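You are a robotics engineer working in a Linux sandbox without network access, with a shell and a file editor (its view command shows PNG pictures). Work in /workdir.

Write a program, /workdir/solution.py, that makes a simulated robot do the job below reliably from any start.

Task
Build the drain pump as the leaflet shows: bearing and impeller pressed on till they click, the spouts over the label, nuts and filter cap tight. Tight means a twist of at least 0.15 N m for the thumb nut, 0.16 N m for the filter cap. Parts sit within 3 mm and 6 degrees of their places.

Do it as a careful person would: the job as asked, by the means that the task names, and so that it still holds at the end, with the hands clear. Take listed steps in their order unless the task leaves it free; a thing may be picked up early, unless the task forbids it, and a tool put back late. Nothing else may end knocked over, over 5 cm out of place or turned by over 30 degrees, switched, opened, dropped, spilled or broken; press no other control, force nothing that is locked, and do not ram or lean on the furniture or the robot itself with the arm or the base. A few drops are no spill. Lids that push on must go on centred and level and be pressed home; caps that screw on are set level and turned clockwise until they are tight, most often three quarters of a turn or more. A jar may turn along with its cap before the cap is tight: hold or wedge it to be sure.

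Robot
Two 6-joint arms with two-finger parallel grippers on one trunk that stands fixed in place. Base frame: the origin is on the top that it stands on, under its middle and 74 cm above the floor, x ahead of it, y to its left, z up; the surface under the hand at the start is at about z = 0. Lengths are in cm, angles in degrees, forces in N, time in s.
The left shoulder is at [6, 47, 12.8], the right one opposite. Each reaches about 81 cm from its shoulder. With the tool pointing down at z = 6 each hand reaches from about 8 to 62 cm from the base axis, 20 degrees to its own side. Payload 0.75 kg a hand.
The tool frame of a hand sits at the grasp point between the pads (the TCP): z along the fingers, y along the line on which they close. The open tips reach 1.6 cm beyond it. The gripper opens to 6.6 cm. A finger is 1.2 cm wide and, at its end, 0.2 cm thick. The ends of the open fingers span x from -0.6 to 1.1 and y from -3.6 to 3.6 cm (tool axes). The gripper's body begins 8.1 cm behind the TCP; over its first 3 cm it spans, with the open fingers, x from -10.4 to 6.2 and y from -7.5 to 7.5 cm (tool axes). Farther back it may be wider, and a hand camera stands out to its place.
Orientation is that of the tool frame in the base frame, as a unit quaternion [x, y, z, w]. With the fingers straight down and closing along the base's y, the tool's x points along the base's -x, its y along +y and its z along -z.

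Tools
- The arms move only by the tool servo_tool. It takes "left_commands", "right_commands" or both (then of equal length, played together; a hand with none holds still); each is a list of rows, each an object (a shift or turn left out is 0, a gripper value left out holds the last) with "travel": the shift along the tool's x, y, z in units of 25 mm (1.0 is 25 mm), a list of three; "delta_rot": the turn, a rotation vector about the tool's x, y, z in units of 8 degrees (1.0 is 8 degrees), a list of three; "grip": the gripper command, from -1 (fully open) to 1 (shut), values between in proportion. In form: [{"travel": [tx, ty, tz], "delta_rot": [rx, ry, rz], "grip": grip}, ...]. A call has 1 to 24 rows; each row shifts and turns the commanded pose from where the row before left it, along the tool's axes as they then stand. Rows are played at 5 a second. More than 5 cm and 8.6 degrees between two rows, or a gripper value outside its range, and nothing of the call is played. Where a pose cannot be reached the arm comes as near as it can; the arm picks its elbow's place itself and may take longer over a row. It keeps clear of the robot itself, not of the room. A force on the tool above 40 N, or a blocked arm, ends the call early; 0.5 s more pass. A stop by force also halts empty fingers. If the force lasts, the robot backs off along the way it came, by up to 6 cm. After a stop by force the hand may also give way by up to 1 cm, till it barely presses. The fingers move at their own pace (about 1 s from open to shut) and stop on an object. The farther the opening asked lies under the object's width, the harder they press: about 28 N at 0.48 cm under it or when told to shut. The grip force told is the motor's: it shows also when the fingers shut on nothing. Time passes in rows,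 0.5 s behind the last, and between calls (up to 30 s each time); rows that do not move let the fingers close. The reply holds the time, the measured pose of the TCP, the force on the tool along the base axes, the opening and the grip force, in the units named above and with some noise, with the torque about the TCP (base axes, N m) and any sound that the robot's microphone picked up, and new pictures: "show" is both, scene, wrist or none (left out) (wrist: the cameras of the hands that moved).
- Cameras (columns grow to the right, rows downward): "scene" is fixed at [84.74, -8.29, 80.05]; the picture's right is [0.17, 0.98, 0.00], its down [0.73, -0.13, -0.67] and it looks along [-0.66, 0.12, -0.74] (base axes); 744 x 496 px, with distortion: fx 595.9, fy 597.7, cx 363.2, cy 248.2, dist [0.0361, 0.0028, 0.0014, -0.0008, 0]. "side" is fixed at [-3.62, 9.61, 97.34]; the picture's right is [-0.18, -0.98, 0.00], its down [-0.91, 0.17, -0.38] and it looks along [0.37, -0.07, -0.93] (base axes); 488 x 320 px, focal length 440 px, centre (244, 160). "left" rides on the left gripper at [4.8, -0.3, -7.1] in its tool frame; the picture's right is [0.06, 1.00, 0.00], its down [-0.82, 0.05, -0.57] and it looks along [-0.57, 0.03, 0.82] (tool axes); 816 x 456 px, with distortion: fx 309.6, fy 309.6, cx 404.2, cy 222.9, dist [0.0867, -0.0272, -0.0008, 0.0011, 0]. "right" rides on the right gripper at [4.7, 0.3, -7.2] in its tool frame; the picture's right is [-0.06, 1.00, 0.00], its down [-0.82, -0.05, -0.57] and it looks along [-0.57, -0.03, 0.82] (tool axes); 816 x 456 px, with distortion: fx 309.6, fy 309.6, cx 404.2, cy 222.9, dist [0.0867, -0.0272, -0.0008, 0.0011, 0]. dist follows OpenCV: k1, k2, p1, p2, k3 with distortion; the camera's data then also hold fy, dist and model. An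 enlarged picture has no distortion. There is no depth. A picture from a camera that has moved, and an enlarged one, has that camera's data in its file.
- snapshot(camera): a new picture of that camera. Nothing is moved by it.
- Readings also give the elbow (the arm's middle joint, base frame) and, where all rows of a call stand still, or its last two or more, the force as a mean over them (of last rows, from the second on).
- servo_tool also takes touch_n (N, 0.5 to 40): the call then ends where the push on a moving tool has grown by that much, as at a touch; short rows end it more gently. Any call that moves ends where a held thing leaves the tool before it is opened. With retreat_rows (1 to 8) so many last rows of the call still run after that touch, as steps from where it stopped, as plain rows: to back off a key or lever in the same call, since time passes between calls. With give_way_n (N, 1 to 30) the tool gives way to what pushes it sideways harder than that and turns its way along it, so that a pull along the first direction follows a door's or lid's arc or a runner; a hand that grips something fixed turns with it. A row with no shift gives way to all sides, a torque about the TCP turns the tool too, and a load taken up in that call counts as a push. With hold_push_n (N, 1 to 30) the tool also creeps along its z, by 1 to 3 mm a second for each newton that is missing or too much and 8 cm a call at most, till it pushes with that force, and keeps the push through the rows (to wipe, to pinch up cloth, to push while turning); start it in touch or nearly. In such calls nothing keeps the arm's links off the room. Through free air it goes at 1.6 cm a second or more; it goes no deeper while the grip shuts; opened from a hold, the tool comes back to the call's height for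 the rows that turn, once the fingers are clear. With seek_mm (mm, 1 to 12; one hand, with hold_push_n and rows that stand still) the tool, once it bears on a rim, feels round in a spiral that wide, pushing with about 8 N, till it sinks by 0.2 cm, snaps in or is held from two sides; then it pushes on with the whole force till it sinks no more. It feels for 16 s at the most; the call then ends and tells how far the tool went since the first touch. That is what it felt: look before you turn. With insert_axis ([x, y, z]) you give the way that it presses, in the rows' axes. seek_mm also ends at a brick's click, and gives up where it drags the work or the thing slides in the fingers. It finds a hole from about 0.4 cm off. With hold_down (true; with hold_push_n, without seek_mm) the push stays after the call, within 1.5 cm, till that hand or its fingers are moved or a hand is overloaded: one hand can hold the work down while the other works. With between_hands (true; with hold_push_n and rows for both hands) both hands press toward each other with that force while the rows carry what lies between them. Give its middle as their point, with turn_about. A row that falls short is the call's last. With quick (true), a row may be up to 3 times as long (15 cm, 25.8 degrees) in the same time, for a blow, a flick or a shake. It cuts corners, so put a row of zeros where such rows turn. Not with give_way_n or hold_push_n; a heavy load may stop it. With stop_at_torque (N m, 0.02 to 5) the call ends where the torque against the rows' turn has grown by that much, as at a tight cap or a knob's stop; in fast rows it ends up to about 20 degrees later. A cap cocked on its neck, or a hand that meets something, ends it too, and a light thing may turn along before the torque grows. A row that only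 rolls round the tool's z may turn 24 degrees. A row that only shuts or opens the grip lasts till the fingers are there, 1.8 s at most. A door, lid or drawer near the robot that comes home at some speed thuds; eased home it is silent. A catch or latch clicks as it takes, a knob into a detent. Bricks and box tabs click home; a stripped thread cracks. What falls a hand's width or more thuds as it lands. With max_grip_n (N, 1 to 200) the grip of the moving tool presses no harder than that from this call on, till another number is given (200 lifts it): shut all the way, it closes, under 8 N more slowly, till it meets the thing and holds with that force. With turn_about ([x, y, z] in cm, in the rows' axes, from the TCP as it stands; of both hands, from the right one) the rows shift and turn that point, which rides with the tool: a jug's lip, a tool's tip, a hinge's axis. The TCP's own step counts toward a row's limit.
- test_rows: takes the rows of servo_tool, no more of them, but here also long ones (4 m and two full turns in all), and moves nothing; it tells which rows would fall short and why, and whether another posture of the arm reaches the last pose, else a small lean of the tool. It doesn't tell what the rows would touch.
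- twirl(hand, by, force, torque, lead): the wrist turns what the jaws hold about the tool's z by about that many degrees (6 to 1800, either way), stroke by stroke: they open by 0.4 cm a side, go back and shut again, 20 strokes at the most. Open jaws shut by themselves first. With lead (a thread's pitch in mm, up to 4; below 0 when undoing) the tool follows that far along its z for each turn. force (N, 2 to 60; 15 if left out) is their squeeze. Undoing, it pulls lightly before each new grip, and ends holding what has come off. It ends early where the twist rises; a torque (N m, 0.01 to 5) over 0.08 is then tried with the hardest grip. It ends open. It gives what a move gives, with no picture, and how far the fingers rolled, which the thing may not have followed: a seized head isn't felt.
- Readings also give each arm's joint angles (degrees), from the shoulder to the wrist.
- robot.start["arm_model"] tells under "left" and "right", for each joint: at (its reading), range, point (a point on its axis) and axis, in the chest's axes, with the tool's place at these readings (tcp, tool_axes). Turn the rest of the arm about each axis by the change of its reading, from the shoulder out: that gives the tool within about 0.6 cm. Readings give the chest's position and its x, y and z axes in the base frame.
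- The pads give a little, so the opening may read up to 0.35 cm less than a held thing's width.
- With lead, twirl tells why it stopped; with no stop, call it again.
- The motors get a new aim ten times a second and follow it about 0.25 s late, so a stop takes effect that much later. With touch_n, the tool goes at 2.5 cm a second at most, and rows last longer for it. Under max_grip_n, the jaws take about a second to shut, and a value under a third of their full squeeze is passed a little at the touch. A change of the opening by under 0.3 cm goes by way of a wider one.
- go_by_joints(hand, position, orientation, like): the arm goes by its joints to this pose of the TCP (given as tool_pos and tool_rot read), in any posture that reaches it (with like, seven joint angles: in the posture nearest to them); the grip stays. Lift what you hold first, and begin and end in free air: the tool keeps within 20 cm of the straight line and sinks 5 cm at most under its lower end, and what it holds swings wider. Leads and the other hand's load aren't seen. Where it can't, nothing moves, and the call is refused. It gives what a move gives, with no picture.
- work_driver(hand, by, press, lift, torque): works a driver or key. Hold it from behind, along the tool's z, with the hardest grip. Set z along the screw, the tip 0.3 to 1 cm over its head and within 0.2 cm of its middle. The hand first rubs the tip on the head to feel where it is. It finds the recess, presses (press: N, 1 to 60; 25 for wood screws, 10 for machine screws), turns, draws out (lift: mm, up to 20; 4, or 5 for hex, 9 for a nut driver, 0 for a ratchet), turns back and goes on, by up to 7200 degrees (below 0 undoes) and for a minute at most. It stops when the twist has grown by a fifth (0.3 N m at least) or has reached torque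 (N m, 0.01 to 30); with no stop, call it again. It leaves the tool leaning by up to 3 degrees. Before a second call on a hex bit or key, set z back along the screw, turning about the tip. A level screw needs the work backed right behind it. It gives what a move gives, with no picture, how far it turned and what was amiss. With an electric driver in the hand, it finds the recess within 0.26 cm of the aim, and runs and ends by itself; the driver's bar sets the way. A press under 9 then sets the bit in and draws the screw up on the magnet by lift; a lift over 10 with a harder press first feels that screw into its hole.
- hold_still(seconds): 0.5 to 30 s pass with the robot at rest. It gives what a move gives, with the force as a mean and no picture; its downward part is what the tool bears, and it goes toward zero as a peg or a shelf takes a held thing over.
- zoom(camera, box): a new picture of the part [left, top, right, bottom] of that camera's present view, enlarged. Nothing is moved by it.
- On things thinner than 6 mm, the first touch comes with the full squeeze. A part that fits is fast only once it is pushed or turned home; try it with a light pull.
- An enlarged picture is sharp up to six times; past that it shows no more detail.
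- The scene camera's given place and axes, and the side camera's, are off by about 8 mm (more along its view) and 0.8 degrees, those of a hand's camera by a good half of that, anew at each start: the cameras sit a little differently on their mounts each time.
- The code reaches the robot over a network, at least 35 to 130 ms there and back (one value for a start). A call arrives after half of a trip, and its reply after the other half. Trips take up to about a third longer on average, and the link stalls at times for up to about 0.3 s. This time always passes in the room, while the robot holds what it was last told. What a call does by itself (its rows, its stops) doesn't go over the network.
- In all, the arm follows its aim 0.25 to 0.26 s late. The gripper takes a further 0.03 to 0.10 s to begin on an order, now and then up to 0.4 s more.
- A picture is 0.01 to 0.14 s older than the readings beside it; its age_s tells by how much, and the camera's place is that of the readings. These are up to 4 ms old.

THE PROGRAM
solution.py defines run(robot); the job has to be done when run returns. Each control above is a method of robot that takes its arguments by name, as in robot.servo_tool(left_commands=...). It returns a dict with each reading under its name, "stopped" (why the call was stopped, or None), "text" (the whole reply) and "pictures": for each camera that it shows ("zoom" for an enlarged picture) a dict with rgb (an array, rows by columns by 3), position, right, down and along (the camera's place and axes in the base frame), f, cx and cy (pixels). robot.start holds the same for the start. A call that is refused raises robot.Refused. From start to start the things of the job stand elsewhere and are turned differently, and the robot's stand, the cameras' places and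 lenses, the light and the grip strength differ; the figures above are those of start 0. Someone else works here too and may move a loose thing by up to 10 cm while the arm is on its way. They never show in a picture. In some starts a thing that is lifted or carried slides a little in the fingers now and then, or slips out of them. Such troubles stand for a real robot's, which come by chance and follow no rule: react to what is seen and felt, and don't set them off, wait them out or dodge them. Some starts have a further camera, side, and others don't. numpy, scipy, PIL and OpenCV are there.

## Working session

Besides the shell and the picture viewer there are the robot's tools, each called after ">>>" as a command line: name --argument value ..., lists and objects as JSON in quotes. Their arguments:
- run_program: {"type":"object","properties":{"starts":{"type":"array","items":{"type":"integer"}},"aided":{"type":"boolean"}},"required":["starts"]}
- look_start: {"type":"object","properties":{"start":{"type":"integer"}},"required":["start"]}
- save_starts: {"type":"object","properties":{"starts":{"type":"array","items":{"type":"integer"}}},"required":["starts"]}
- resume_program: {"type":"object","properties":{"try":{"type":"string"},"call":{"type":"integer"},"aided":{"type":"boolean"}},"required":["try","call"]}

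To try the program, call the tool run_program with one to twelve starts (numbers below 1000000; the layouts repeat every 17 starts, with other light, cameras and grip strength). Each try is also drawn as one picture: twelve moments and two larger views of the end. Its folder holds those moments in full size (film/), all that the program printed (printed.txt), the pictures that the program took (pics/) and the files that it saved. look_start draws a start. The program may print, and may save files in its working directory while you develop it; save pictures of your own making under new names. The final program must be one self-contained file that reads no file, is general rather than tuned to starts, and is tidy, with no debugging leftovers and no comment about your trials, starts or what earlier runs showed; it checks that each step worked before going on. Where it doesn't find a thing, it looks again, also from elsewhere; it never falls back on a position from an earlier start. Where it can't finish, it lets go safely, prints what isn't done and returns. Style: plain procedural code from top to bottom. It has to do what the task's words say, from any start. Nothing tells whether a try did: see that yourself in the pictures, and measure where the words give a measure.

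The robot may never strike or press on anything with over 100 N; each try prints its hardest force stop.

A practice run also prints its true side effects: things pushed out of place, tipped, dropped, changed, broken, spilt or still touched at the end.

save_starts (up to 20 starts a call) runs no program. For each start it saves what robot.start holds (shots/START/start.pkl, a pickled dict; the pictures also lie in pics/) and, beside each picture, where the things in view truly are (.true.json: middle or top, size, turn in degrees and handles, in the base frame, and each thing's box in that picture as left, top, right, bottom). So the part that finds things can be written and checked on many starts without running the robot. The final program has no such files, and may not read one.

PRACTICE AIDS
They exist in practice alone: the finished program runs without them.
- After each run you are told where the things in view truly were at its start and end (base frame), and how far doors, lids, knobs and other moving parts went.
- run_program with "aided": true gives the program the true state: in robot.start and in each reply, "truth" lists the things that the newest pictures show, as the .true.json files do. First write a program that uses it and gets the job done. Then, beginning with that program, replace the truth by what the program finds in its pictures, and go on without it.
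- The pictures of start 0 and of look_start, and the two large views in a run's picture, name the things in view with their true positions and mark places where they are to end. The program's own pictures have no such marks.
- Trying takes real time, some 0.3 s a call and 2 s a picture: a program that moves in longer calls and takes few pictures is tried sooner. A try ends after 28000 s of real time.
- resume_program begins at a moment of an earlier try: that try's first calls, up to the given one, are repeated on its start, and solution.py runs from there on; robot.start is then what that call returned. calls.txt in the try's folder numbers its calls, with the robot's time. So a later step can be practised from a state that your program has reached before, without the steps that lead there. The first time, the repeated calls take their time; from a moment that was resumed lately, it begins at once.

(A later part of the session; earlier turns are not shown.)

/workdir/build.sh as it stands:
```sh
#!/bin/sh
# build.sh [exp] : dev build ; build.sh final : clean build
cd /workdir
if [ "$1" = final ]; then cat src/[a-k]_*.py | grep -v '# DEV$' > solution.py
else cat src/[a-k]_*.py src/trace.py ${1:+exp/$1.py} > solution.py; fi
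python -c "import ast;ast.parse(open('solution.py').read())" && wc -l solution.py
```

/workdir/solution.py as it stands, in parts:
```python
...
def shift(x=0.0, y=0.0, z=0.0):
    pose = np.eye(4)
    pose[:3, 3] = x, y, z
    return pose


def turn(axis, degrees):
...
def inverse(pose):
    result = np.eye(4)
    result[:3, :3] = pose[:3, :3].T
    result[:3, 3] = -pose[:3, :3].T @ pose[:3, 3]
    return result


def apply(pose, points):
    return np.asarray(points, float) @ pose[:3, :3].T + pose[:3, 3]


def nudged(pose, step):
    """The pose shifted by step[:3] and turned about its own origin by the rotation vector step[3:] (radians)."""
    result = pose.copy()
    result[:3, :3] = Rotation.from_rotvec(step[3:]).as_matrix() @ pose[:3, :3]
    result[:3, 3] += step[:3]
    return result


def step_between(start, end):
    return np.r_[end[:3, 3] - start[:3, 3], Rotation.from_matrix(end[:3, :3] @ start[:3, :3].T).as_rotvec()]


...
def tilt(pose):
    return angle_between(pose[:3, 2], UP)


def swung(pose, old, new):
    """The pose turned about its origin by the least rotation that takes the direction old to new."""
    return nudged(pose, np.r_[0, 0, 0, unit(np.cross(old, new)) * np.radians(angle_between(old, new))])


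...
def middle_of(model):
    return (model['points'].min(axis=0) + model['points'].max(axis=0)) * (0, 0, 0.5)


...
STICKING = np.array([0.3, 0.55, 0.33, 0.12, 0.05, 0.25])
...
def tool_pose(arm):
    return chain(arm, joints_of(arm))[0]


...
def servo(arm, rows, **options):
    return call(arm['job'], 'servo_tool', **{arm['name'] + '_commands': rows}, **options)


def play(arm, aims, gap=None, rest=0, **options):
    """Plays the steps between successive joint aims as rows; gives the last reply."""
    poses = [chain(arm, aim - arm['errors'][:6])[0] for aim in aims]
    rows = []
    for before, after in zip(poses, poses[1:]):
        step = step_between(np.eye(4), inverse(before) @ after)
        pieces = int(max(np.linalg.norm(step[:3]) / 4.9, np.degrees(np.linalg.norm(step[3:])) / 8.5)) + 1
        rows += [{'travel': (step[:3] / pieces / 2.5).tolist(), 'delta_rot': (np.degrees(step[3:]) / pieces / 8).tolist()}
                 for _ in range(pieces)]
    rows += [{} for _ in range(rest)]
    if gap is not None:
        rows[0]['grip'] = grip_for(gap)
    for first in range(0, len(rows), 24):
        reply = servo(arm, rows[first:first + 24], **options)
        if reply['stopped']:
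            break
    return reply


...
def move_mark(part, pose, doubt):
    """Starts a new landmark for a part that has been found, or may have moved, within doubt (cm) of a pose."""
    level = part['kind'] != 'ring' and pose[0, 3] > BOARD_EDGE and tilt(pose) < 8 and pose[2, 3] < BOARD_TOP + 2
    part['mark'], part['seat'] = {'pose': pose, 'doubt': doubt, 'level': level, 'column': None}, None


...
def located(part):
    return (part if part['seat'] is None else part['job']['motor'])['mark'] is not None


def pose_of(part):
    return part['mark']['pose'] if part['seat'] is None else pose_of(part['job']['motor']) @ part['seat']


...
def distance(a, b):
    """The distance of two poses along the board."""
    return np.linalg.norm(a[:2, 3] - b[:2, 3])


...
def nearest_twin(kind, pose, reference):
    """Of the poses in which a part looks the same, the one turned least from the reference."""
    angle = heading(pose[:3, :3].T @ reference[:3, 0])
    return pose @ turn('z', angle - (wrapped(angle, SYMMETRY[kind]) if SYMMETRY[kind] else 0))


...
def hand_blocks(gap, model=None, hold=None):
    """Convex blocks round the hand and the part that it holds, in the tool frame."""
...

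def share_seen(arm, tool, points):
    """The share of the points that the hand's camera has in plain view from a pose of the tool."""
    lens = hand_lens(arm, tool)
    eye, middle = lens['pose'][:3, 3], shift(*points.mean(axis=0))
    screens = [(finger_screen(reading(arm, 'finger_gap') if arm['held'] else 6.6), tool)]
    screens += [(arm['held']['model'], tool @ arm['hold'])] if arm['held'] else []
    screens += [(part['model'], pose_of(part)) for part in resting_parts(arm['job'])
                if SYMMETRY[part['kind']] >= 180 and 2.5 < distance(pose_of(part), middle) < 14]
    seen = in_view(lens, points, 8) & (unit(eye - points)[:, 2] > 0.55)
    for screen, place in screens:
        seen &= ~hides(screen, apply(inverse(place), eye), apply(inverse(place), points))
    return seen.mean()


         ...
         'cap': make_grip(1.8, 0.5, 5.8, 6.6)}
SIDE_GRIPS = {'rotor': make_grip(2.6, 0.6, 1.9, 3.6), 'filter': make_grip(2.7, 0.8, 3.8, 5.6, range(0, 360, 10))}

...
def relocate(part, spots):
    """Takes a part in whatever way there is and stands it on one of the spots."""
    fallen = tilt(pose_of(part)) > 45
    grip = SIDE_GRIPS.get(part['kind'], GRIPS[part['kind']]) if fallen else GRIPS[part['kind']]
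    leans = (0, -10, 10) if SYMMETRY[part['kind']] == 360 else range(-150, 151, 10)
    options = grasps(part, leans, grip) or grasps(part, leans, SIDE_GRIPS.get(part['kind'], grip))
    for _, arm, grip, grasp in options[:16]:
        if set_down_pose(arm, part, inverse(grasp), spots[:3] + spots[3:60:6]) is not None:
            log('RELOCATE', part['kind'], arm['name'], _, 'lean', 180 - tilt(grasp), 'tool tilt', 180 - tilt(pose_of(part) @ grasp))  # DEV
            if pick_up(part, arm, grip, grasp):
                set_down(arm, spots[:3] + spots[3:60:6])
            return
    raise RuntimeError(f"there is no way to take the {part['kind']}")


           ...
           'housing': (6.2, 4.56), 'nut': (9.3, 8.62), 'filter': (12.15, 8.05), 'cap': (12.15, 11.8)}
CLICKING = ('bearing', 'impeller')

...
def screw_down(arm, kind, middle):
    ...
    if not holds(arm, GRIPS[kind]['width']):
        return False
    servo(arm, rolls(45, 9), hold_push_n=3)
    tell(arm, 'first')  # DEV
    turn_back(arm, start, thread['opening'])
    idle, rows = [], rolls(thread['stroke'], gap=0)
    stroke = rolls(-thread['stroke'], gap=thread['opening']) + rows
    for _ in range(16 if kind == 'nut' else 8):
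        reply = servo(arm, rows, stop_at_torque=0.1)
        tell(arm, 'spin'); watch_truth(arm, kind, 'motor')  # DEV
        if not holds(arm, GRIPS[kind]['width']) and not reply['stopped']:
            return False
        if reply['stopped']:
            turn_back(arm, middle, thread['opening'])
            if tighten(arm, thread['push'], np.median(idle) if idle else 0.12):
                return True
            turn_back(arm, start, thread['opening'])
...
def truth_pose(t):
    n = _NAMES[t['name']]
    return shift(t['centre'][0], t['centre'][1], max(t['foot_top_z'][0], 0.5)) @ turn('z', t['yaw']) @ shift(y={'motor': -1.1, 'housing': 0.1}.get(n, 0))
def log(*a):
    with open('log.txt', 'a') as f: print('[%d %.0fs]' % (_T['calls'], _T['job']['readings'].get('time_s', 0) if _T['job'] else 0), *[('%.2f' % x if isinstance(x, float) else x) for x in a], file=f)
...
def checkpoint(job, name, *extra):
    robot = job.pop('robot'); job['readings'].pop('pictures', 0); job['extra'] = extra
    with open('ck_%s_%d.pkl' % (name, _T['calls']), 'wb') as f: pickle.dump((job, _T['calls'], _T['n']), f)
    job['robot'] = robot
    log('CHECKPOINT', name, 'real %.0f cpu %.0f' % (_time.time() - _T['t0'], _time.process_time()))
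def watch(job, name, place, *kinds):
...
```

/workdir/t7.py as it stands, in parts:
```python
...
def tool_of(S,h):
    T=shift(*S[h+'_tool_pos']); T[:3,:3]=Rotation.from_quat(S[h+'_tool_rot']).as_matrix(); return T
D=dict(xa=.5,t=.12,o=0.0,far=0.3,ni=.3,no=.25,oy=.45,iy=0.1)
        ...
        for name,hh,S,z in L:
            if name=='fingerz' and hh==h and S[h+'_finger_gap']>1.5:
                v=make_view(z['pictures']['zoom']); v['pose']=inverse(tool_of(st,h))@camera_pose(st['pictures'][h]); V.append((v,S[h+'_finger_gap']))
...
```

```bash
cd /workdir && cat src/b_geom.py src/c_models.py src/d_fit.py
```

```text
# ---------------------------------------------------------------- solids and their visible edges

def lathe(profile, place=np.eye(4), smooth=()):
    """A turned solid; the profile runs through (radius, height) with the material on its left."""
    return {'profile': np.array(profile, float), 'place': place, 'smooth': smooth}


def block(corners, place=np.eye(4), drawn=True):
    """The convex solid spanned by the corners, with its planes and its sharp edges."""
    points = apply(place, corners)
    hull = ConvexHull(points)
    edges = []
    for face, neighbours in enumerate(hull.neighbors):
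        for other in neighbours:
            if drawn and other > face and hull.equations[face, :3] @ hull.equations[other, :3] < 0.85:
                edges.append(sorted(set(hull.simplices[face]) & set(hull.simplices[other])))
    return {'planes': np.unique(hull.equations.round(6), axis=0), 'edges': [points[edge] for edge in sorted(edges)],
            'corners': points}


def box(xs, ys, zs, place=np.eye(4), drawn=True):
    return block([(x, y, z) for x in xs for y in ys for z in zs], place, drawn)


def fractions(length, spacing, least=1):
    count = max(least, int(round(length / spacing)))
    return (np.arange(count) + 0.5) / count


def make_model(solids, spacing):
    """Collects the solids and samples points and tangents along their sharp edges."""
    points, tangents = [np.zeros((0, 3))], [np.zeros((0, 3))]
    for solid in solids:
        for a, b in solid.get('edges', ()):
            along = fractions(np.linalg.norm(b - a), spacing)[:, None]
            points.append(a + along * (b - a))
            tangents.append(np.tile(unit(b - a), (len(along), 1)))
        for index, (radius, height) in enumerate(solid.get('profile', ())):
            closing = index > 0 and np.allclose(solid['profile'][0], (radius, height))
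            if radius > 0 and index not in solid['smooth'] and not closing:
                angle = 2 * np.pi * fractions(2 * np.pi * radius, spacing, 12)
                cos, sin, zero = np.cos(angle), np.sin(angle), np.zeros(len(angle))
                points.append(apply(solid['place'], np.c_[radius * cos, radius * sin, zero + height]))
                tangents.append(np.c_[-sin, cos, zero] @ solid['place'][:3, :3].T)
    return {'solids': solids, 'spacing': spacing, 'points': np.vstack(points), 'tangents': np.vstack(tangents)}


def hides(model, eye, points):
    """Which of the points (in the model's frame) the model hides from the eye."""
    hidden = np.zeros(len(points), bool)
    reach = np.linalg.norm(eye - points, axis=1, keepdims=True)
    rays = (eye - points) / reach
    with np.errstate(divide='ignore', invalid='ignore'):
        for solid in model['solids']:
            if 'planes' in solid:
                normals, offsets = solid['planes'][:, :3], solid['planes'][:, 3]
                rate = rays @ normals.T + 1e-12
                crossing = -(points @ normals.T + offsets + 0.004) / rate
                enter = np.where(rate < 0, crossing, 0).max(axis=1, initial=0)
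                hidden |= enter < np.minimum(np.where(rate > 0, crossing, np.inf).min(axis=1), reach[:, 0])
            if 'profile' not in solid:
                continue
            p, d = apply(inverse(solid['place']), points), rays @ solid['place'][:3, :3]
            (r0, z0), (dr, dz) = solid['profile'][:-1].T, np.diff(solid['profile'], axis=0).T
            flat = np.abs(dz) < 1e-6
            slope = dr / np.where(flat, 1, dz)
            radius, growth = r0 + slope * (p[:, 2:] - z0), slope * d[:, 2:]
            a = d[:, :1] ** 2 + d[:, 1:2] ** 2 - growth ** 2
            b = p[:, :1] * d[:, :1] + p[:, 1:2] * d[:, 1:2] - radius * growth
            root = np.sqrt(b * b - a * (p[:, :1] ** 2 + p[:, 1:2] ** 2 - radius ** 2))
            for sign in (-1, 1):
                t = np.where(flat, (z0 - p[:, 2:]) / d[:, 2:], (-b + sign * root) / a)
                r = np.hypot(p[:, :1] + t * d[:, :1], p[:, 1:2] + t * d[:, 1:2])
                along = np.where(flat, (r - r0) / dr, (p[:, 2:] + t * d[:, 2:] - z0) / dz)
                hidden |= ((t > 0.02) & (t < reach) & (along >= 0) & (along <= 1)).any(axis=1)
    return hidden


def outlines(model, eye):
    """Points and tangents where the turned surfaces curve out of sight."""
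    points, tangents = [np.zeros((0, 3))], [np.zeros((0, 3))]
    for solid in model['solids']:
        if 'profile' not in solid:
            continue
        x, y, z = apply(inverse(solid['place']), eye)
        for (r0, z0), (r1, z1) in zip(solid['profile'][:-1], solid['profile'][1:]):
            if z1 - z0 < 0.15 or max(r0, r1) == 0:
                continue
            cosine = (r0 + (r1 - r0) / (z1 - z0) * (z - z0)) / max(np.hypot(x, y), 1e-6)
            for sign in (-1, 1) if abs(cosine) < 0.95 else ():
                angle = np.arctan2(y, x) + sign * np.arccos(cosine)
                a, b = apply(solid['place'], [(r * np.cos(angle), r * np.sin(angle), h) for r, h in ((r0, z0), (r1, z1))])
                along = fractions(z1 - z0, model['spacing'])[:, None]
                points.append(a + along * (b - a))
                tangents.append(np.tile(unit(b - a), (len(along), 1)))
    return np.vstack(points), np.vstack(tangents)


def visible_edges(model, pose, view, screens=(), margin=3):
    """The model's edge points and tangents (its own frame) that the view shows past the screening (model, pose) pairs."""
    eye = apply(inverse(pose), view['pose'][:3, 3])
    points, tangents = (np.vstack(pair) for pair in zip((model['points'], model['tangents']), outlines(model, eye)))
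    keep = np.abs((unit(eye - points) * tangents).sum(axis=1)) < 0.97
    if margin is not None:
        keep &= in_view(view, apply(pose, points), margin)
    points, tangents = points[keep], tangents[keep]
    for screen, place in [(model, pose), *screens]:
        keep = ~hides(screen, apply(inverse(place), view['pose'][:3, 3]), apply(inverse(place) @ pose, points))
        points, tangents = points[keep], tangents[keep]
    return points, tangents


# ---------------------------------------------------------------- the parts of the kit

POST_CIRCLE = 5.6
POSTS = [turn('z', angle) @ shift(y=POST_CIRCLE) for angle in (0, 120, 240)]


def motor_solids():
    """The origin lies under the bore; the label faces -y."""
    corners = [(5.8, 6.2), (-5.8, 6.2), (-5.8, -4.0), (5.8, -4.0)]
    plate = [(x + 0.78 * np.cos(a), y + 0.78 * np.sin(a), z) for k, (x, y) in enumerate(corners)
             for a in np.radians(90 * k + np.arange(0, 91, 22.5)) for z in (0.03, 0.28)]
    solids = [block(plate),
              lathe([(0, 4.0), (3.7, 4.0), (3.7, 4.59), (2.7, 4.59), (2.7, 5.28), (2.58, 5.4), (2.39, 5.4), (2.39, 4.59),
                     (1.065, 4.59), (1.065, 0.4), (0, 0.4)], smooth=(9,)),
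              box((-2.2, 2.2), (-2, 2), (0.3, 3.9), drawn=False),
              box((-3.1, 3.1), (-4.0, -1.2), (0.3, 3.4), drawn=False),
              box((-2.44, 2.44), (-4.78, -4.03), (0.3, 2.84))]
    for post in POSTS:
        solids.append(lathe([(0.59, 0.3), (0.59, 7.63), (0.293, 7.63), (0.293, 9.2), (0.193, 9.3), (0, 9.3)], post, (3,)))
        solids.append(box((-0.385, 0.385), (-2.0, -0.4), (4.02, 4.585), post))
    return solids


def housing_solids(place):
    """The spouts face -y."""
    solids = [lathe([(0, 0.06), (3.5, 0.06), (3.5, 3.33), (3.3, 3.5), (2.5, 3.5), (2.5, 7.59), (1.98, 7.59), (1.98, 3.5),
                     (1.25, 3.5), (1.25, 0.5), (0, 0.5)], place, (3, 7, 9))]
    for post in (place @ post for post in POSTS):
        solids.append(lathe([(0.354, 3.1), (1.005, 3.1), (1.005, 3.47), (0.354, 3.47), (0.354, 3.1)], post))
        solids.append(box((-0.79, 0.79), (-2.5, -0.6), (3.105, 3.465), post))
        solids.append(box((-0.76, 0.76), (-2.5, -0.6), (3.05, 3.52), post, drawn=False))
    for height, radius, end in ((5.1, 1.4, 6.2), (1.8, 1.0, 6.77)):
        solids.append(lathe([(radius, 2.2), (radius, end - 0.62), (radius + 0.12, end - 0.6), (radius, end),
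                             (radius - 0.21, end), (radius - 0.21, 2.2)], place @ shift(z=height) @ turn('x', 90),
                            (0, 1, 5)))
    return solids


MODELS = {
    'motor': make_model(motor_solids(), 0.25),
    'rotor': make_model([lathe([(0, 0.03), (0.945, 0.03), (0.945, 3.55), (0.298, 3.56), (0.298, 6.12), (0.208, 6.2),
                                (0, 6.2)], smooth=(4,))], 0.1),
    'bearing': make_model([lathe([(0.33, 0), (1.0, 0), (1.0, 0.36), (1.395, 0.36), (1.395, 1.12), (1.315, 1.2),
                                  (0.33, 1.2), (0.33, 0)])], 0.08),
    'impeller': make_model([lathe([(0, 0.03), (1.7, 0.03), (1.7, 0.285), (0.6, 0.285), (0.6, 1.57), (0, 1.57)])]
                           + [box((0.4, 1.695), (-0.113, 0.113), (0.285, 1.51), turn('z', a)) for a in (0, 90, 180, 270)], 0.1),
    'ring': make_model([lathe([(2.755, 0.07), (3.1, 0.07), (3.1, 0.43), (2.755, 0.43), (2.755, 0.07)])], 0.2),
    'housing': make_model(housing_solids(shift()), 0.2),
    'nut': make_model([lathe([(0.33, 0), (0.7, 0), (0.7, 0.4), (1.1, 0.4), (1.1, 1.52), (1.02, 1.6), (0.33, 1.6),
                              (0.33, 0)])], 0.07),
    'filter': make_model([lathe([(0, 0), (1.7, 0), (1.905, 0.21), (0, 0.21)]), lathe([(1.75, 3.5), (1.75, 0.2)], smooth=(0, 1)),
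                          {'edges': [apply(turn('z', angle), [(1.885, y, 0.35), (1.885, y, 3.5)])
                                     for angle in range(0, 360, 30) for y in (-0.145, 0.145)]},
                          lathe([(0, 3.5), (1.905, 3.5), (1.905, 3.76), (1.85, 3.81), (0, 3.81)], smooth=(3,)),
                          box((-1.075, 1.075), (-0.233, 0.233), (3.81, 5.18))], 0.14),
    'cap': make_model([lathe([(0, 0.05), (2.895, 0.05), (2.895, 2.68), (2.775, 2.8), (0, 2.8)]),
                       box((-2.115, 2.115), (-0.385, 0.385), (2.8, 3.88))], 0.15),
    'collar': make_model([lathe([(0.99, 0), (1.405, 0), (1.405, 0.7), (0.99, 0.7), (0.99, 0)])], 0.1),
}
HOUSED_MOTOR = make_model(motor_solids() + housing_solids(shift(z=4.56)), 0.25)
SYMMETRY = {'motor': 360, 'rotor': 0, 'bearing': 0, 'impeller': 90, 'ring': 0, 'housing': 360, 'nut': 0, 'filter': 180,
            'cap': 180, 'collar': 0}
# The ranges of log(red / green) and log(blue / green); parts that aren't listed are grey.
GREY = ((-0.5, 0.25), (-0.4, 0.3))
COLOURS = {'bearing': ((-0.15, 0.7), (-3.0, -0.5)), 'impeller': ((-2.5, -0.4), (-1.5, -0.1)), 'ring': ((0.15, 2.2), (-0.8, 0.2)),
           'filter': ((-1.8, -0.25), (0.2, 1.2)), 'collar': ((0.0, 0.45), (-0.85, -0.18))}
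TIP = np.array([0.3, 0.0, 1.6])


def finger_corners(gap, side, length):
    """A finger's near and far, inner and outer corners at a length behind its tip, in the tool frame."""
    return [(x, side * (gap / 2 + y), TIP[2] - length) for x in (TIP[0] + 0.515 + 0.19 * length, TIP[0] - 0.515 - 0.355 * length)
            for y in (0.097 * length, 0.08 + 0.47 * length)]


def finger_outline(gap):
    """The finger edges that stand out against the board in the hand's own camera."""
    edges = []
    for side in (-1, 1):
        tip, back = np.array(finger_corners(gap, side, 0)), np.array(finger_corners(gap, side, 3))
        edges += [(tip[0], tip[2]), (tip[1], back[1]), (tip[2], back[2])]
    return make_model([{'edges': edges}], 0.1)


def finger_screen(gap):
    """What the fingers hide from the hand's own camera."""
    solids = []
    for side in (-1, 1):
        solids.append(block(finger_corners(gap - 0.08, side, -0.06) + finger_corners(gap, side, 7.5), shift(x=0.03), False))
        solids.append(block([(x, side * (gap / 2 + y), z) for x, z in ((1.5, -2.0), (2.6, -3.6), (2.6, -7.5), (-2, -7.5))
                             for y in (0.5, 5)], drawn=False))
    return make_model(solids, 1)


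# ---------------------------------------------------------------- fitting models to pictures

def camera_pose(picture):
    pose = shift(*picture['position'])
    pose[:3, :3] = Rotation.from_matrix(np.c_[picture['right'], picture['down'], picture['along']]).as_matrix()
    return pose


def make_lens(picture):
    """A camera's data."""
    return {'pose': camera_pose(picture), 'f': float(picture['f']), 'centre': np.array([picture['cx'], picture['cy']]) - 0.5,
            'size': np.array(np.shape(picture['rgb'])[1::-1]),
            'bulge': np.zeros(5) if picture.get('dist') is None else np.asarray(picture['dist'], float)}


def make_view(picture):
    """An undistorted picture with its camera's data and the level of its grain."""
    image, lens = np.asarray(picture['rgb'], np.float32), make_lens(picture)
    if lens['bulge'].any():
        matrix = np.array([[lens['f'], 0, lens['centre'][0]], [0, lens['f'], lens['centre'][1]], [0, 0, 1]])
        image = cv2.undistort(image, matrix, lens['bulge'])
    soft = cv2.GaussianBlur(image, (0, 0), 1.0)
    grain = np.percentile(np.linalg.norm(soft[:, 2:] - soft[:, :-2], axis=2)[::3, ::3], 50) / 2
    return lens | {'image': image, 'grain': max(grain, 0.3), 'fields': {}, 'screens': []}


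def project(view, points):
    local = apply(inverse(view['pose']), points)
    return view['centre'] + view['f'] * local[..., :2] / np.maximum(local[..., 2:], 0.1)


def in_view(view, points, margin=0):
    pixels = project(view, points)
    return ((pixels >= margin) & (pixels <= view['size'] - 1 - margin)).all(axis=-1)


def sight_line(view, pixel):
    return view['pose'][:3, :3] @ unit(np.r_[(np.asarray(pixel) - view['centre']) / view['f'], 1])


def at_height(view, pixel, height):
    eye, ray = view['pose'][:3, 3], sight_line(view, pixel)
    return eye + ray * (height - eye[2]) / min(ray[2], -1e-3)


def edge_pixels(view, pose, points, tangents):
    """Pixels and unit normals of edge points."""
    pixels = project(view, apply(pose, points))
    along = unit(project(view, apply(pose, points + 0.01 * tangents)) - pixels)
    return pixels, np.c_[-along[:, 1], along[:, 0]]


def sample(image, pixels):
    pixels = pixels.astype(np.float32)
    return cv2.remap(image, pixels[..., 0], pixels[..., 1], cv2.INTER_LINEAR, borderMode=cv2.BORDER_REPLICATE)


def edges_across(view, pixels, normals, reach):
    """Offsets along the normals and weights of the clearest edges within reach of each pixel."""
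    offsets = np.arange(-reach - 3, reach + 4)
    line = pixels[:, None] + offsets[None, :, None] * normals[:, None]
    side = np.c_[normals[:, 1], -normals[:, 0]][:, None]
    strips = [sample(view['image'], line + k * side) for k in (-3, -1.5, 0, 1.5, 3)]
    across = np.linalg.norm(gaussian_filter1d(sum(strips) / 5, 1.0, axis=1, order=1), axis=2)
    along = np.linalg.norm(gaussian_filter1d((strips[3] + strips[4] - strips[0] - strips[1]) / 9, 1.0, axis=1), axis=2)
    left, mid, right = across[:, 2:-4], across[:, 3:-3], across[:, 4:-2]
    clear = np.maximum(mid - 1.5 * along[:, 3:-3] - 0.6 * view['grain'], 0) * ((mid > left) & (mid >= right))
    best = np.argsort(-clear, axis=1)[:, :5]
    left, mid, right, clear = (np.take_along_axis(v, best, axis=1) for v in (left, mid, right, clear))
    places = best - reach + np.clip(0.5 * (left - right) / np.minimum(left - 2 * mid + right, -1e-6), -0.5, 0.5)
    return places, clear / (clear + 1.2 * view['grain'])


def edge_jacobian(view, pose, points, normals):
    """How far each edge point moves along its normal (pixels) for a step of the pose."""
    world = apply(pose, points)
    local = apply(inverse(view['pose']), world)
    slope = np.c_[normals, -(normals * local[:, :2]).sum(axis=1) / local[:, 2]] * view['f'] / local[:, 2:]
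    slope = slope @ view['pose'][:3, :3].T
    return np.c_[slope, np.cross(world - pose[:3, 3], slope)]


def refine(model, pose, prior, covariance, view, screens=(), reaches=(12, 6, 3)):
    """Pulls the model's edges onto those of the picture; gives the pose, its information matrix and the share matched."""
    stiffness = np.linalg.inv(covariance)
    fit = {'pose': pose, 'information': np.zeros((6, 6)), 'score': 0.0, 'count': 0}
    for reach in reaches:
        points, tangents = visible_edges(model, pose, view, [*view['screens'], *screens])
        if len(points) < 12:
            return fit
        pixels, normals = edge_pixels(view, pose, points, tangents)
        places, weights = edges_across(view, pixels, normals, reach)
        jacobian = edge_jacobian(view, pose, points, normals)
        away, step = step_between(prior, pose), np.zeros(6)
        for sigma in np.geomspace(reach / 2.2, max(reach / 8, 0.7), 12):
            misses = places - (jacobian @ step)[:, None]
            pull = weights * np.exp(-0.5 * (misses / sigma) ** 2)
            total = pull.sum(axis=1)
            trust = total / (total + 0.15) * min(1.0, 60 / len(points)) / sigma ** 2
            information = jacobian.T @ (jacobian * trust[:, None])
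            wanted = (pull * places).sum(axis=1) / (total + 1e-9)
            step = np.linalg.solve(information + stiffness, jacobian.T @ (trust * wanted) - stiffness @ away)
        pose = nudged(pose, step)
        matched = (weights * np.exp(-0.5 * ((places - (jacobian @ step)[:, None]) / 1.2) ** 2)).max(axis=1)
        fit = {'pose': pose, 'information': information, 'score': matched.mean(), 'count': len(points)}
    return fit


def edge_field(view, scale):
    """Edge directions (as doubled angles) of the reduced picture, each with a strength between 0 and 1."""
    if scale not in view['fields']:
        image = cv2.resize(view['image'], None, fx=1 / scale, fy=1 / scale, interpolation=cv2.INTER_AREA)
        image = cv2.GaussianBlur(image, (0, 0), 0.8)
        gx, gy = (cv2.Scharr(image, cv2.CV_32F, *order) / 32 for order in ((1, 0), (0, 1)))
        power = (gx * gx + gy * gy).sum(axis=2)
        floor = (2.2 * view['grain'] / scale ** 0.5) ** 2 + (0.025 * image.mean(axis=2)) ** 2
        weight = 1 / (power + floor + 0.5 * cv2.GaussianBlur(power, (0, 0), 2.5))
        view['fields'][scale] = np.dstack([(gx * gx - gy * gy).sum(axis=2) * weight,
                                           2 * (gx * gy).sum(axis=2) * weight]).astype(np.float32)
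    return view['fields'][scale]


def direction_maps(view, scale):
    """For each of twelve directions, how well the edge at each pixel of the reduced picture agrees with it."""
    if ('maps', scale) not in view['fields']:
        field = edge_field(view, scale)
        strength = np.linalg.norm(field, axis=2)
        maps = []
        for angle in np.arange(12) * np.pi / 6:
            agreement = np.maximum(field @ np.float32([np.cos(angle), np.sin(angle)]), 0) / (strength + 1e-6)
            maps.append(cv2.GaussianBlur(strength * (agreement ** 4 - 0.15), (0, 0), 0.7))
        view['fields']['maps', scale] = np.stack(maps)
    return view['fields']['maps', scale]


def slide_scores(view, pixels, normals, scale, low, high):
    """How well the edge points match when slid by each offset from low to high (pixels of the reduced picture)."""
    maps = direction_maps(view, scale)
    cells = np.round((pixels + 0.5) / scale - 0.5).astype(int)
    bins = np.round(np.arctan2(normals[:, 1], normals[:, 0]) * 12 / np.pi).astype(int) % 12
    entries = np.unique(np.c_[cells, bins], axis=0)
    entries = entries[np.linspace(0, len(entries) - 1, min(len(entries), 300)).astype(int)]
    scores = np.zeros((high[1] - low[1] + 1, high[0] - low[0] + 1), np.float32)
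    for x, y, direction in entries:
        x0, y0 = max(x + low[0], 0), max(y + low[1], 0)
        patch = maps[direction, y0:max(y + high[1] + 1, 0), x0:max(x + high[0] + 1, 0)]
        scores[y0 - y - low[1]:, x0 - x - low[0]:][:patch.shape[0], :patch.shape[1]] += patch
    return scores / max(len(entries), 1)


def peaks(scores, count, apart):
    """The best local maxima as (value, (column, row))."""
    rows, columns = np.nonzero(scores >= cv2.dilate(scores, np.ones((2 * apart + 1,) * 2, np.uint8)))
    order = np.argsort(-scores[rows, columns])[:count]
    return [(float(scores[rows[k], columns[k]]), np.array([columns[k], rows[k]])) for k in order]


def middle_of(model):
    return (model['points'].min(axis=0) + model['points'].max(axis=0)) * (0, 0, 0.5)


def matches(model, guesses, covariance, view, slack, screens=(), keep=4, least=0.0):
    """Fits of the model from the guessed poses that match best when slid across the picture by up to slack (cm)."""
    eye, middle = view['pose'][:3, 3], middle_of(model)
    per_cm = view['f'] / np.linalg.norm(apply(guesses[0], middle) - eye)
    scale = int(np.clip(round(per_cm * np.ptp(model['points'], axis=0)[:2].mean() ** 0.5 / (32 if slack < 4 else 20)), 1, 8))
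    reach = int(np.ceil(slack * per_cm / scale))
    found = []
    for guess in guesses:
        screening = [*view['screens'], *screens] if slack < 1 else screens if slack < 4 else ()
        points, tangents = visible_edges(model, guess, view, screening, -reach * scale // 2)
        if len(points) < 12:
            continue
        scores = slide_scores(view, *edge_pixels(view, guess, points, tangents), scale, (-reach, -reach), (reach, reach))
        found += [(value, guess, (cell - reach) * scale) for value, cell in peaks(scores, 3, 3) if value > least]
    fits = []
    for value, guess, offset in sorted(found, key=lambda entry: -entry[0])[:keep]:
        centre = apply(guess, middle)
        sideways = cross_matrix(sight_line(view, project(view, centre) + offset))
        gain = covariance[:3, :3] @ sideways.T @ np.linalg.pinv(sideways @ covariance[:3, :3] @ sideways.T, 1e-6)
        pose = shift(*gain @ sideways @ (eye - centre)) @ guess
        fits.append(refine(model, pose, pose, covariance, view, screens, (2 * scale + 4, scale + 4, 4, 3)))
    return sorted(fits, key=lambda fit: -fit['score'] * fit['count'] / (fit['count'] + 30))


def search(model, guesses, covariance, view, slack, screens=(), keep=4):
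    """The best fit of the model from the guessed poses."""
    nothing = {'pose': guesses[0], 'information': np.zeros((6, 6)), 'score': 0.0, 'count': 0}
    return (matches(model, guesses, covariance, view, slack, screens, keep) + [nothing])[0]


def has_colour(kind, pose, view):
    """Whether the picture has a part's colour inside its outline."""
    eye, pixels = view['pose'][:3, 3], project(view, apply(pose, MODELS[kind]['points']))
    grid = np.stack(np.meshgrid(*np.linspace(pixels.min(axis=0), pixels.max(axis=0), 24).T), axis=2)
    far = apply(view['pose'], 200 * np.dstack([(grid - view['centre']) / view['f'], np.ones((24, 24))]).reshape(-1, 3))
    inside = hides(MODELS[kind], apply(inverse(pose), eye), apply(inverse(pose), far)) & in_view(view, far)
    for screen, place in view['screens']:
        inside &= ~hides(screen, apply(inverse(place), eye), apply(inverse(place), far))
    if not inside.any():
        return False
    red, green, blue = np.log(np.median(sample(view['image'], grid).reshape(-1, 3)[inside], axis=0) + 4)
    return all(low < value < high for value, (low, high) in zip((red - green, blue - green), COLOURS.get(kind, GREY)))
```

>>> run_program --starts '[7,0]' --aided true

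```text
start 7: the program crashed; ended at 33 s after 21 calls; force stops 0; side effects: none; picture: runs/016_start7/film.png
truly, at the start (base frame, cm): pump motor middle [23.8, -3.5, 5.6], turned -166.0 degrees; magnet rotor middle [24.9, -22.1, 4.0], turned -50.0 degrees; seal ring middle [34.1, 14.8, 2.0], turned -91.0 degrees; pump housing middle [37.4, -24.3, 4.7], turned -91.0 degrees; fluff filter middle [29.3, 30.8, 3.5], turned 5.0 degrees; brass bearing middle [25.8, 23.4, 1.5], turned 54.0 degrees; impeller middle [18.1, 24.1, 1.7], turned 129.0 degrees; thumb nut middle [26.8, -42.6, 1.7], turned -94.0 degrees; thumb nut middle [40.6, 3.8, 1.7], turned -9.0 degrees; thumb nut middle [36.1, -15.0, 1.7], turned -113.0 degrees; filter cap middle [18.1, -35.8, 2.9], turned 109.0 degrees; drain pump kit board middle [42.3, -3.8, 0.9], turned -91.0 degrees; leaflet middle [59.4, -4.1, 14.2], turned -91.0 degrees
truly, at the end (base frame, cm): pump motor middle [23.8, -3.5, 5.6], turned -166.0 degrees; magnet rotor middle [24.9, -22.1, 4.0], turned -50.0 degrees; seal ring middle [34.1, 14.8, 2.0], turned -91.0 degrees; pump housing middle [37.4, -24.3, 4.7], turned -91.0 degrees; fluff filter middle [29.3, 30.8, 3.5], turned 5.0 degrees; brass bearing middle [25.8, 23.4, 1.5], turned 54.0 degrees; impeller middle [18.1, 24.1, 1.7], turned 129.0 degrees; thumb nut middle [26.8, -42.6, 1.7], turned -94.0 degrees; thumb nut middle [40.6, 3.8, 1.7], turned -9.0 degrees; thumb nut middle [36.1, -15.0, 1.7], turned -113.0 degrees; filter cap middle [18.1, -35.8, 2.9], turned 109.0 degrees; drain pump kit board middle [42.3, -3.8, 0.9], turned -91.0 degrees; leaflet middle [59.4, -4.1, 14.2], turned -91.0 degrees
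Traceback (most recent call last):
  File "solution.py", line 1644, in run
    survey(job)
    ~~~~~~^^^^^
  File "solution.py", line 1586, in survey
    find(job, [part for part in job['parts'] if part['kind'] != 'collar'])
    ~~~~^^^^^^^^^^^^^^^^^^^^^^^^^^^^^^^^^^^^^^^^^^^^^^^^^^^^^^^^^^^^^^^^^^
  File "solution.py", line 1118, in find
    check_finds(job)
    ~~~~~~~~~~~^^^^^
  File "solution.py", line 1108, in check_finds
    other['checked'] |= look(arm, other, SURE.get(other['kind'], 0.55))
                        ~~~~^^^^^^^^^^^^^^^^^^^^^^^^^^^^^^^^^^^^^^^^^^^
  File "solution.py", line 870, in look
    guesses = [mark['pose'] @ turn('z', spin) for spin in spins] + unsure * leaning(model, mark['pose'], 7)
                                                                   ~~~~~~~^~~~~~~~~~~~~~~~~~~~~~~~~~~~~~~~~
TypeError: can't multiply sequence by non-int of type 'numpy.bool'

start 0: the program crashed; ended at 35 s after 21 calls; force stops 0; side effects: none; picture: runs/016_start0/film.png
truly, at the start (base frame, cm): pump motor middle [27.2, 5.6, 5.6], turned 97.0 degrees; magnet rotor middle [27.6, 18.1, 4.0], turned -60.0 degrees; seal ring middle [34.3, 19.2, 2.0], turned -89.0 degrees; pump housing middle [40.6, -14.3, 4.7], turned -84.0 degrees; fluff filter middle [16.7, 34.2, 3.5], turned 163.0 degrees; brass bearing middle [34.7, 26.0, 1.5], turned 25.0 degrees; impeller middle [41.0, 19.5, 1.7], turned 29.0 degrees; thumb nut middle [22.3, -32.2, 1.7], turned 97.0 degrees; thumb nut middle [37.9, -3.2, 1.7], turned 132.0 degrees; thumb nut middle [16.9, -24.1, 1.7], turned 46.0 degrees; filter cap middle [24.1, -7.9, 2.9], turned -147.0 degrees; drain pump kit board middle [43.1, 0.8, 0.9], turned -89.0 degrees; leaflet middle [60.2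, 1.1, 14.2], turned -89.0 degrees
truly, at the end (base frame, cm): pump motor middle [27.2, 5.6, 5.6], turned 97.0 degrees; magnet rotor middle [27.6, 18.1, 4.0], turned -60.0 degrees; seal ring middle [34.3, 19.2, 2.0], turned -89.0 degrees; pump housing middle [40.6, -14.3, 4.7], turned -84.0 degrees; fluff filter middle [16.7, 34.2, 3.5], turned 163.0 degrees; brass bearing middle [34.7, 26.0, 1.5], turned 25.0 degrees; impeller middle [41.0, 19.5, 1.7], turned 29.0 degrees; thumb nut middle [22.3, -32.2, 1.7], turned 97.0 degrees; thumb nut middle [37.9, -3.2, 1.7], turned 132.0 degrees; thumb nut middle [16.9, -24.1, 1.7], turned 46.0 degrees; filter cap middle [24.1, -7.9, 2.9], turned -147.0 degrees; drain pump kit board middle [43.1, 0.8, 0.9], turned -89.0 degrees; leaflet middle [60.2, 1.1, 14.2], turned -89.0 degrees
Traceback (most recent call last):
  File "solution.py", line 1644, in run
    survey(job)
    ~~~~~~^^^^^
  File "solution.py", line 1586, in survey
    find(job, [part for part in job['parts'] if part['kind'] != 'collar'])
    ~~~~^^^^^^^^^^^^^^^^^^^^^^^^^^^^^^^^^^^^^^^^^^^^^^^^^^^^^^^^^^^^^^^^^^
  File "solution.py", line 1118, in find
    check_finds(job)
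    ~~~~~~~~~~~^^^^^
  File "solution.py", line 1108, in check_finds
    other['checked'] |= look(arm, other, SURE.get(other['kind'], 0.55))
                        ~~~~^^^^^^^^^^^^^^^^^^^^^^^^^^^^^^^^^^^^^^^^^^^
  File "solution.py", line 870, in look
    guesses = [mark['pose'] @ turn('z', spin) for spin in spins] + unsure * leaning(model, mark['pose'], 7)
                                                                   ~~~~~~~^~~~~~~~~~~~~~~~~~~~~~~~~~~~~~~~~
TypeError: can't multiply sequence by non-int of type 'numpy.bool'
```

```bash
cd /workdir && sed -i 's/ + unsure \* leaning(model, mark\[.pose.\], 7)/ + (leaning(model, mark['"'"'pose'"'"'], 7) if unsure else [])/' src/f_see.py && grep -n "if unsure else \[\]" src/f_see.py && ./build.sh && ls shots | tr '\n' ' ' && ls shots/5 shots/5/pics && python -c "
import json
for t in json.load(open('shots/5/pics/000_scene.true.json'))[:20] if isinstance(json.load(open('shots/5/pics/000_scene.true.json')),list) else [json.load(open('shots/5/pics/000_scene.true.json'))]: print(str(t)[:330])
" && cat dev.py | head -60
```

```text
192:    guesses = [mark['pose'] @ turn('z', spin) for spin in spins] + (leaning(model, mark['pose'], 7) if unsure else [])
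1727 solution.py
0 1 10 11 12 13 14 15 16 2 3 4 5 6 7 8 9 shots/5:
pics
start.pkl

shots/5/pics:
000_left.json
000_left.png
000_left.true.json
000_right.json
000_right.png
000_right.true.json
000_scene.json
000_scene.png
000_scene.true.json
000_side.json
000_side.png
000_side.true.json
{'time_s': 0.0, 'things': [{'name': 'pump motor', 'centre': [38.8, 1.5, 5.6], 'size': [13.2, 11.8, 9.3], 'yaw': -176.0, 'tilt': 0, 'foot_top_z': [0.9, 10.2], 'box': [242, 304, 348, 405]}, {'name': 'magnet rotor', 'centre': [27.4, 6.0, 4.0], 'size': [1.9, 1.9, 6.2], 'yaw': -38.0, 'tilt': 0, 'foot_top_z': [0.9, 7.1], 'box': [352, 
import pickle,sys,time,glob,os,json
from PIL import Image, ImageDraw
for _f in ['src/a_head.py','src/b_geom.py','src/c_models.py','src/d_fit.py','pmodels.py']: exec(open(_f).read())
np.set_printoptions(precision=2,suppress=True,linewidth=200)
NAMES={'pump motor':'motor','magnet rotor':'rotor','brass bearing':'bearing','impeller':'impeller','seal ring':'ring','pump housing':'housing','thumb nut':'nut','fluff filter':'filter','filter cap':'cap'}
def truth_pose(t):
    n=NAMES[t['name']]; off={'motor':-1.1,'housing':0.1}.get(n,0)
    return shift(t['centre'][0],t['centre'][1],t['foot_top_z'][0] if t['tilt']<2 else t['centre'][2]-t['size'][2]/2)@turn('z',t['yaw'])@shift(y=off)
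def overlay(view,items,text='',gamma=0.65,screens=()):
    im=np.ascontiguousarray((255*(np.clip(view['image'],0,255)/255)**gamma).astype('uint8'))
    for k,(m,p) in enumerate(items):
        pts,tg=visible_edges(m,p,view,[*view['screens'],*screens,*[it for j,it in enumerate(items) if j!=k and it[0] is not m]])
        for x,y in project(view,apply(p,pts)): cv2.circle(im,(int(round(x*8)),int(round(y*8))),7,[(255,0,255),(0,255,255),(255,255,0),(255,80,0)][k%4],-1,cv2.LINE_AA,3)
    im=Image.fromarray(im)
    ImageDraw.Draw(im).text((3,3),text,fill=(255,255,0),font_size=16)
    return im
def sheet(ims,out,cols=2,sc=1):
    ims=[i.resize((int(i.width*sc),int(i.height*sc)),Image.LANCZOS) for i in ims]
    w=max(i.width for i in ims);h=max(i.height for i in ims)
    M=Image.new('RGB',(w*cols,h*((len(ims)+cols-1)//cols)))
    for k,i in enumerate(ims): M.paste(i,(w*(k%cols),h*(k//cols)))
    M.save(out)
def traces(d):
    out={}
    with open((d if '/' in d else 'runs/'+d)+'/trace.pkl','rb') as f:
        while True:
            try: t=pickle.load(f)
            except Exception: return out
            out[t['n']]=t
def view_of(t):
    v=dict(t['view']); v['image']=cv2.imdecode(t['jpg'],1).astype(np.float32); v['fields']={}
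    v['screens']=[(finger_screen(t['gap']),v['tool'])] if 'tool' in v else []
    return v
```

```bash
cd /workdir && cat > mock.py <<'EOF'
"""kinematic mock: checks planning logic on all layouts. usage: mock.py start..."""
import sys, pickle, json, os, time, glob, traceback
os.environ['OPENBLAS_NUM_THREADS']='1'
import numpy as np
def one(n):
    S={}
    exec(compile(open('/workdir/solution.py').read(),'solution.py','exec'),S)
    g=type('G',(),{k:staticmethod(v) if callable(v) else v for k,v in S.items() if not k.startswith('__')})
    os.makedirs('/tmp/mock/%d'%n,exist_ok=True); os.chdir('/tmp/mock/%d'%n)
    if os.path.exists('log.txt'): os.remove('log.txt')
    start=pickle.load(open('/workdir/shots/%d/start.pkl'%n,'rb'))
    seen={}
    for f in glob.glob('/workdir/shots/%d/pics/*.true.json'%n):
        for t in json.load(open(f))['things']:
            if t['name'] in S['_NAMES']: seen[t['name'],tuple(t['centre'])]=t
    W=[]
    for t in seen.values():
        k=S['_NAMES'][t['name']]; p=g.truth_pose(t)
        if t['tilt']>2:
            p=g.shift(*t['centre'])@g.turn('y',-t['tilt'])@g.turn('z',t['yaw'])@g.shift(*-g.middle_of(S['MODELS'][k]))@g.shift(y={'motor':-1.1}.get(k,0))
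        W.append({'kind':k,'pose':p,'turned':0})
    if len(W)!=11: print('only',[w['kind'] for w in W])
    ring=[w for w in W if w['kind']=='ring'][0]
    W.append({'kind':'collar','pose':g.shift(ring['pose'][0,3]-9.3,ring['pose'][1,3]-4.6,0.9)})
    hits={}
    class R:
        class Refused(Exception): pass
        def __init__(s):
            s.start=start; s.t=0; s.A={}
            for a in('left','right'):
                p=g.shift(*start[a+'_tool_pos']); p[:3,:3]=S['Rotation'].from_quat(start[a+'_tool_rot']).as_matrix()
                s.A[a]={'p':p,'gap':6.6,'held':None,'T':0.1}
        def reply(s,stopped=None,text=''):
            r={'time_s':s.t,'stopped':stopped,'text':text or 'time_s','pictures':{'zoom':None}}
            for a,A in s.A.items():
                r.update({a+'_tool_pos':A['p'][:3,3].tolist(),a+'_tool_rot':S['Rotation'].from_matrix(A['p'][:3,:3]).as_quat().tolist(),a+'_finger_gap':A['gap'],a+'_force':[0,0,0],a+'_wrist_torque':[0,0,A['T']],a+'_gripper_force':0})
            return r
        def zoom(s,**k): s.t+=.15; return s.reply()
        def servo_tool(s,**k):
            a='left' if 'left_commands' in k else 'right'; A=s.A[a]; rows=k[a+'_commands']; text=''
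            json.dumps(k)
            assert 1<=len(rows)<=24
            s.t+=.6
            for r in rows:
                s.t+=.2
                tr=np.array(r.get('travel',[0,0,0]))*2.5; ro=np.array(r.get('delta_rot',[0,0,0]))*8.
                assert np.linalg.norm(tr)<=5 and (np.linalg.norm(ro)<=8.6 or (not tr.any() and not ro[:2].any() and abs(ro[2])<=24)),r
                if 'grip' in r:
                    want=(1-r['grip'])*3.3; tip=g.apply(A['p'],S['TIP'])
                    if len(rows)==1: s.t+=.6
                    if want>A['gap'] or not A['held']:
                        if A['held']:
                            w=A['held']; A['held']=None
                            low=g.apply(w['pose'],S['MODELS'][w['kind']]['points'])[:,2].min()
                            if low<1.3 and g.tilt(w['pose'])<45 and (w['kind']!='rotor' or g.distance(w['pose'],W[[x['kind'] for x in W].index('motor')]['pose'])>1): w['pose']=g.swung(g.shift(z=.9-w['pose'][2,3])@w['pose'],w['pose'][:3,2],S['UP'])
                        old=A['gap']; A['gap']=want
                        for w in W:
                            for G in (S['GRIPS'].get(w['kind']),S['SIDE_GRIPS'].get(w['kind'])):
                                if G and want<G['width']<old and not w.get('buried') and np.linalg.norm(g.apply(w['pose'],(0,0,G['height']))-tip)<(1.9 if w['kind']=='cap' else 1.0) and G['width']-.1>A['gap']:
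                                    A['gap']=G['width']-.1; A['held']=w; A['hold']=g.inverse(A['p'])@w['pose']
                d=g.shift(*tr); d[:3,:3]=S['Rotation'].from_rotvec(np.radians(ro)).as_matrix()
                before=A['p']; A['p']=A['p']@d; w=A['held']; A['T']=.1
                if w and w['kind'] in('nut','cap') and not tr.any() and ro[2]>0:
                    w['turned']+=ro[2]; full={'nut':2200,'cap':1080}[w['kind']]
                    w['pose'][2,3]=.9+S['THREADS'][w['kind']]['tight']+.7*max(0,1-w['turned']/full)
                    if w['turned']>full:
                        A['T']=.4
                        if 'stop_at_torque' in k: return s.reply('torque')
                elif w and tr.any():
                    z=w['pose'][2,3]; w['pose']=A['p']@A['hold']
                    if w['kind'] in S['CLICKING'] and z>S['HEIGHTS'][w['kind']][1]+.9>w['pose'][2,3]: text='heard: snap'
                for pose in (A['p'],g.nudged(before,g.step_between(before,A['p'])/2)):
                  for o in W:
                    if o is not w and not o.get('buried') and g.distance(o['pose'],pose)<22:
                        loc=g.apply(g.inverse(pose)@o['pose'],S['MODELS'][o['kind']]['points'][::2])
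                        c=min((loc@b['planes'][:,:3].T+b['planes'][:,3]).max(axis=1).min() for b in s.blocks(A['gap']))
                        if c<-0.1: hits.setdefault((o['kind'],w and w['kind']),[]).append((S['_T']['calls'],round(float(c),1)))
            return s.reply(None,text)
        cache={}
        def blocks(s,gap):
            gap=round(gap,1)
            if gap not in s.cache: s.cache[gap]=g.hand_blocks(gap)
            return s.cache[gap]
    robot=R()
    def nearest(kind,pose): return min((w for w in W if w['kind']==kind),key=lambda w:np.linalg.norm(w['pose'][:3,3]-pose[:3,3]))
    def look(arm,part,least=0):
        S['call'](arm['job'],'zoom'); w=nearest(part['kind'],part['mark']['pose'])
        sh=S['share_seen'](arm,g.tool_pose(arm),g.apply(w['pose'],part['model']['points'][::3]))
        g.log(' look',part['kind'],sh)
        if g.distance(w['pose'],part['mark']['pose'])>5 or sh<0.2: return False
        part['mark']['pose']=g.nearest_twin(part['kind'],w['pose'].copy(),part['mark']['pose']); return True
    def look_at_held(arm):
        S['call'](arm['job'],'zoom'); A=robot.A[arm['name']]
        if not A['held']: return False
        arm['hold']=g.nearest_twin(arm['held']['kind'],A['hold'],arm['hold']); return True
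    def look_at_fitted(arm,part,seat):
        S['call'](arm['job'],'zoom'); e=g.pose_of(arm['job']['motor'])@seat; w=nearest(part['kind'],e)
        if w['pose'][2,3]<e[2,3]: w['pose'][2,3]=e[2,3]
        if part['kind']=='housing':
            for o in W: o['buried']=o['kind'] in('rotor','bearing','impeller','ring')
        return g.inverse(e)@w['pose']
    def recognise(job,views,slack,doubt,tipped=False):
        for w in W:
            if any(g.located(p) and p['kind']==w['kind'] and g.distance(g.pose_of(p),w['pose'])<1 for p in job['parts']): continue
            ps=[p for p in job['parts'] if p['kind']==w['kind'] and p['mark'] is None and p['seat'] is None]
            if ps and (tipped or g.tilt(w['pose'])<8) and any(np.abs(w['pose'][:2,3]-place).max()<slack for _,place in views):
                g.move_mark(ps[0],w['pose'].copy(),doubt); ps[0]['checked']=False
    S.update(look=look,look_at_held=look_at_held,look_at_fitted=look_at_fitted,recognise=recognise,calibrate_fingers=lambda arm:None,make_view=lambda p:None,hand_view=lambda a,p:None,trace=lambda *a:None,checkpoint=lambda job,name,*e:g.log('CHECKPOINT',name),STICKING=np.zeros(6))
    t0=time.process_time()
    try: S['run'](robot)
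    except Exception: print(''.join(traceback.format_exc().splitlines(True)[-9:]))
    L=open('log.txt').read()
    print(n,'calls',S['_T']['calls'],'t %.0f cpu %.0f'%(robot.t,time.process_time()-t0),'visits',L.count('VISIT'),'reloc',[l.split()[3] for l in L.splitlines() if 'RELOCATE' in l],'hits',{k:(len(v),v[0][0],min(x[1] for x in v)) for k,v in hits.items()},flush=True)
for n in sys.argv[1:]: one(int(n))
EOF
timeout 550 python mock.py 7
```

```text
Stopped because the housing won't go on. Not done: housing, nut, nut, nut, filter, cap.
7 calls 899 t 851 cpu 38 visits 41 reloc ['motor'] hits {('motor', None): (2, 115, -0.1)}
```

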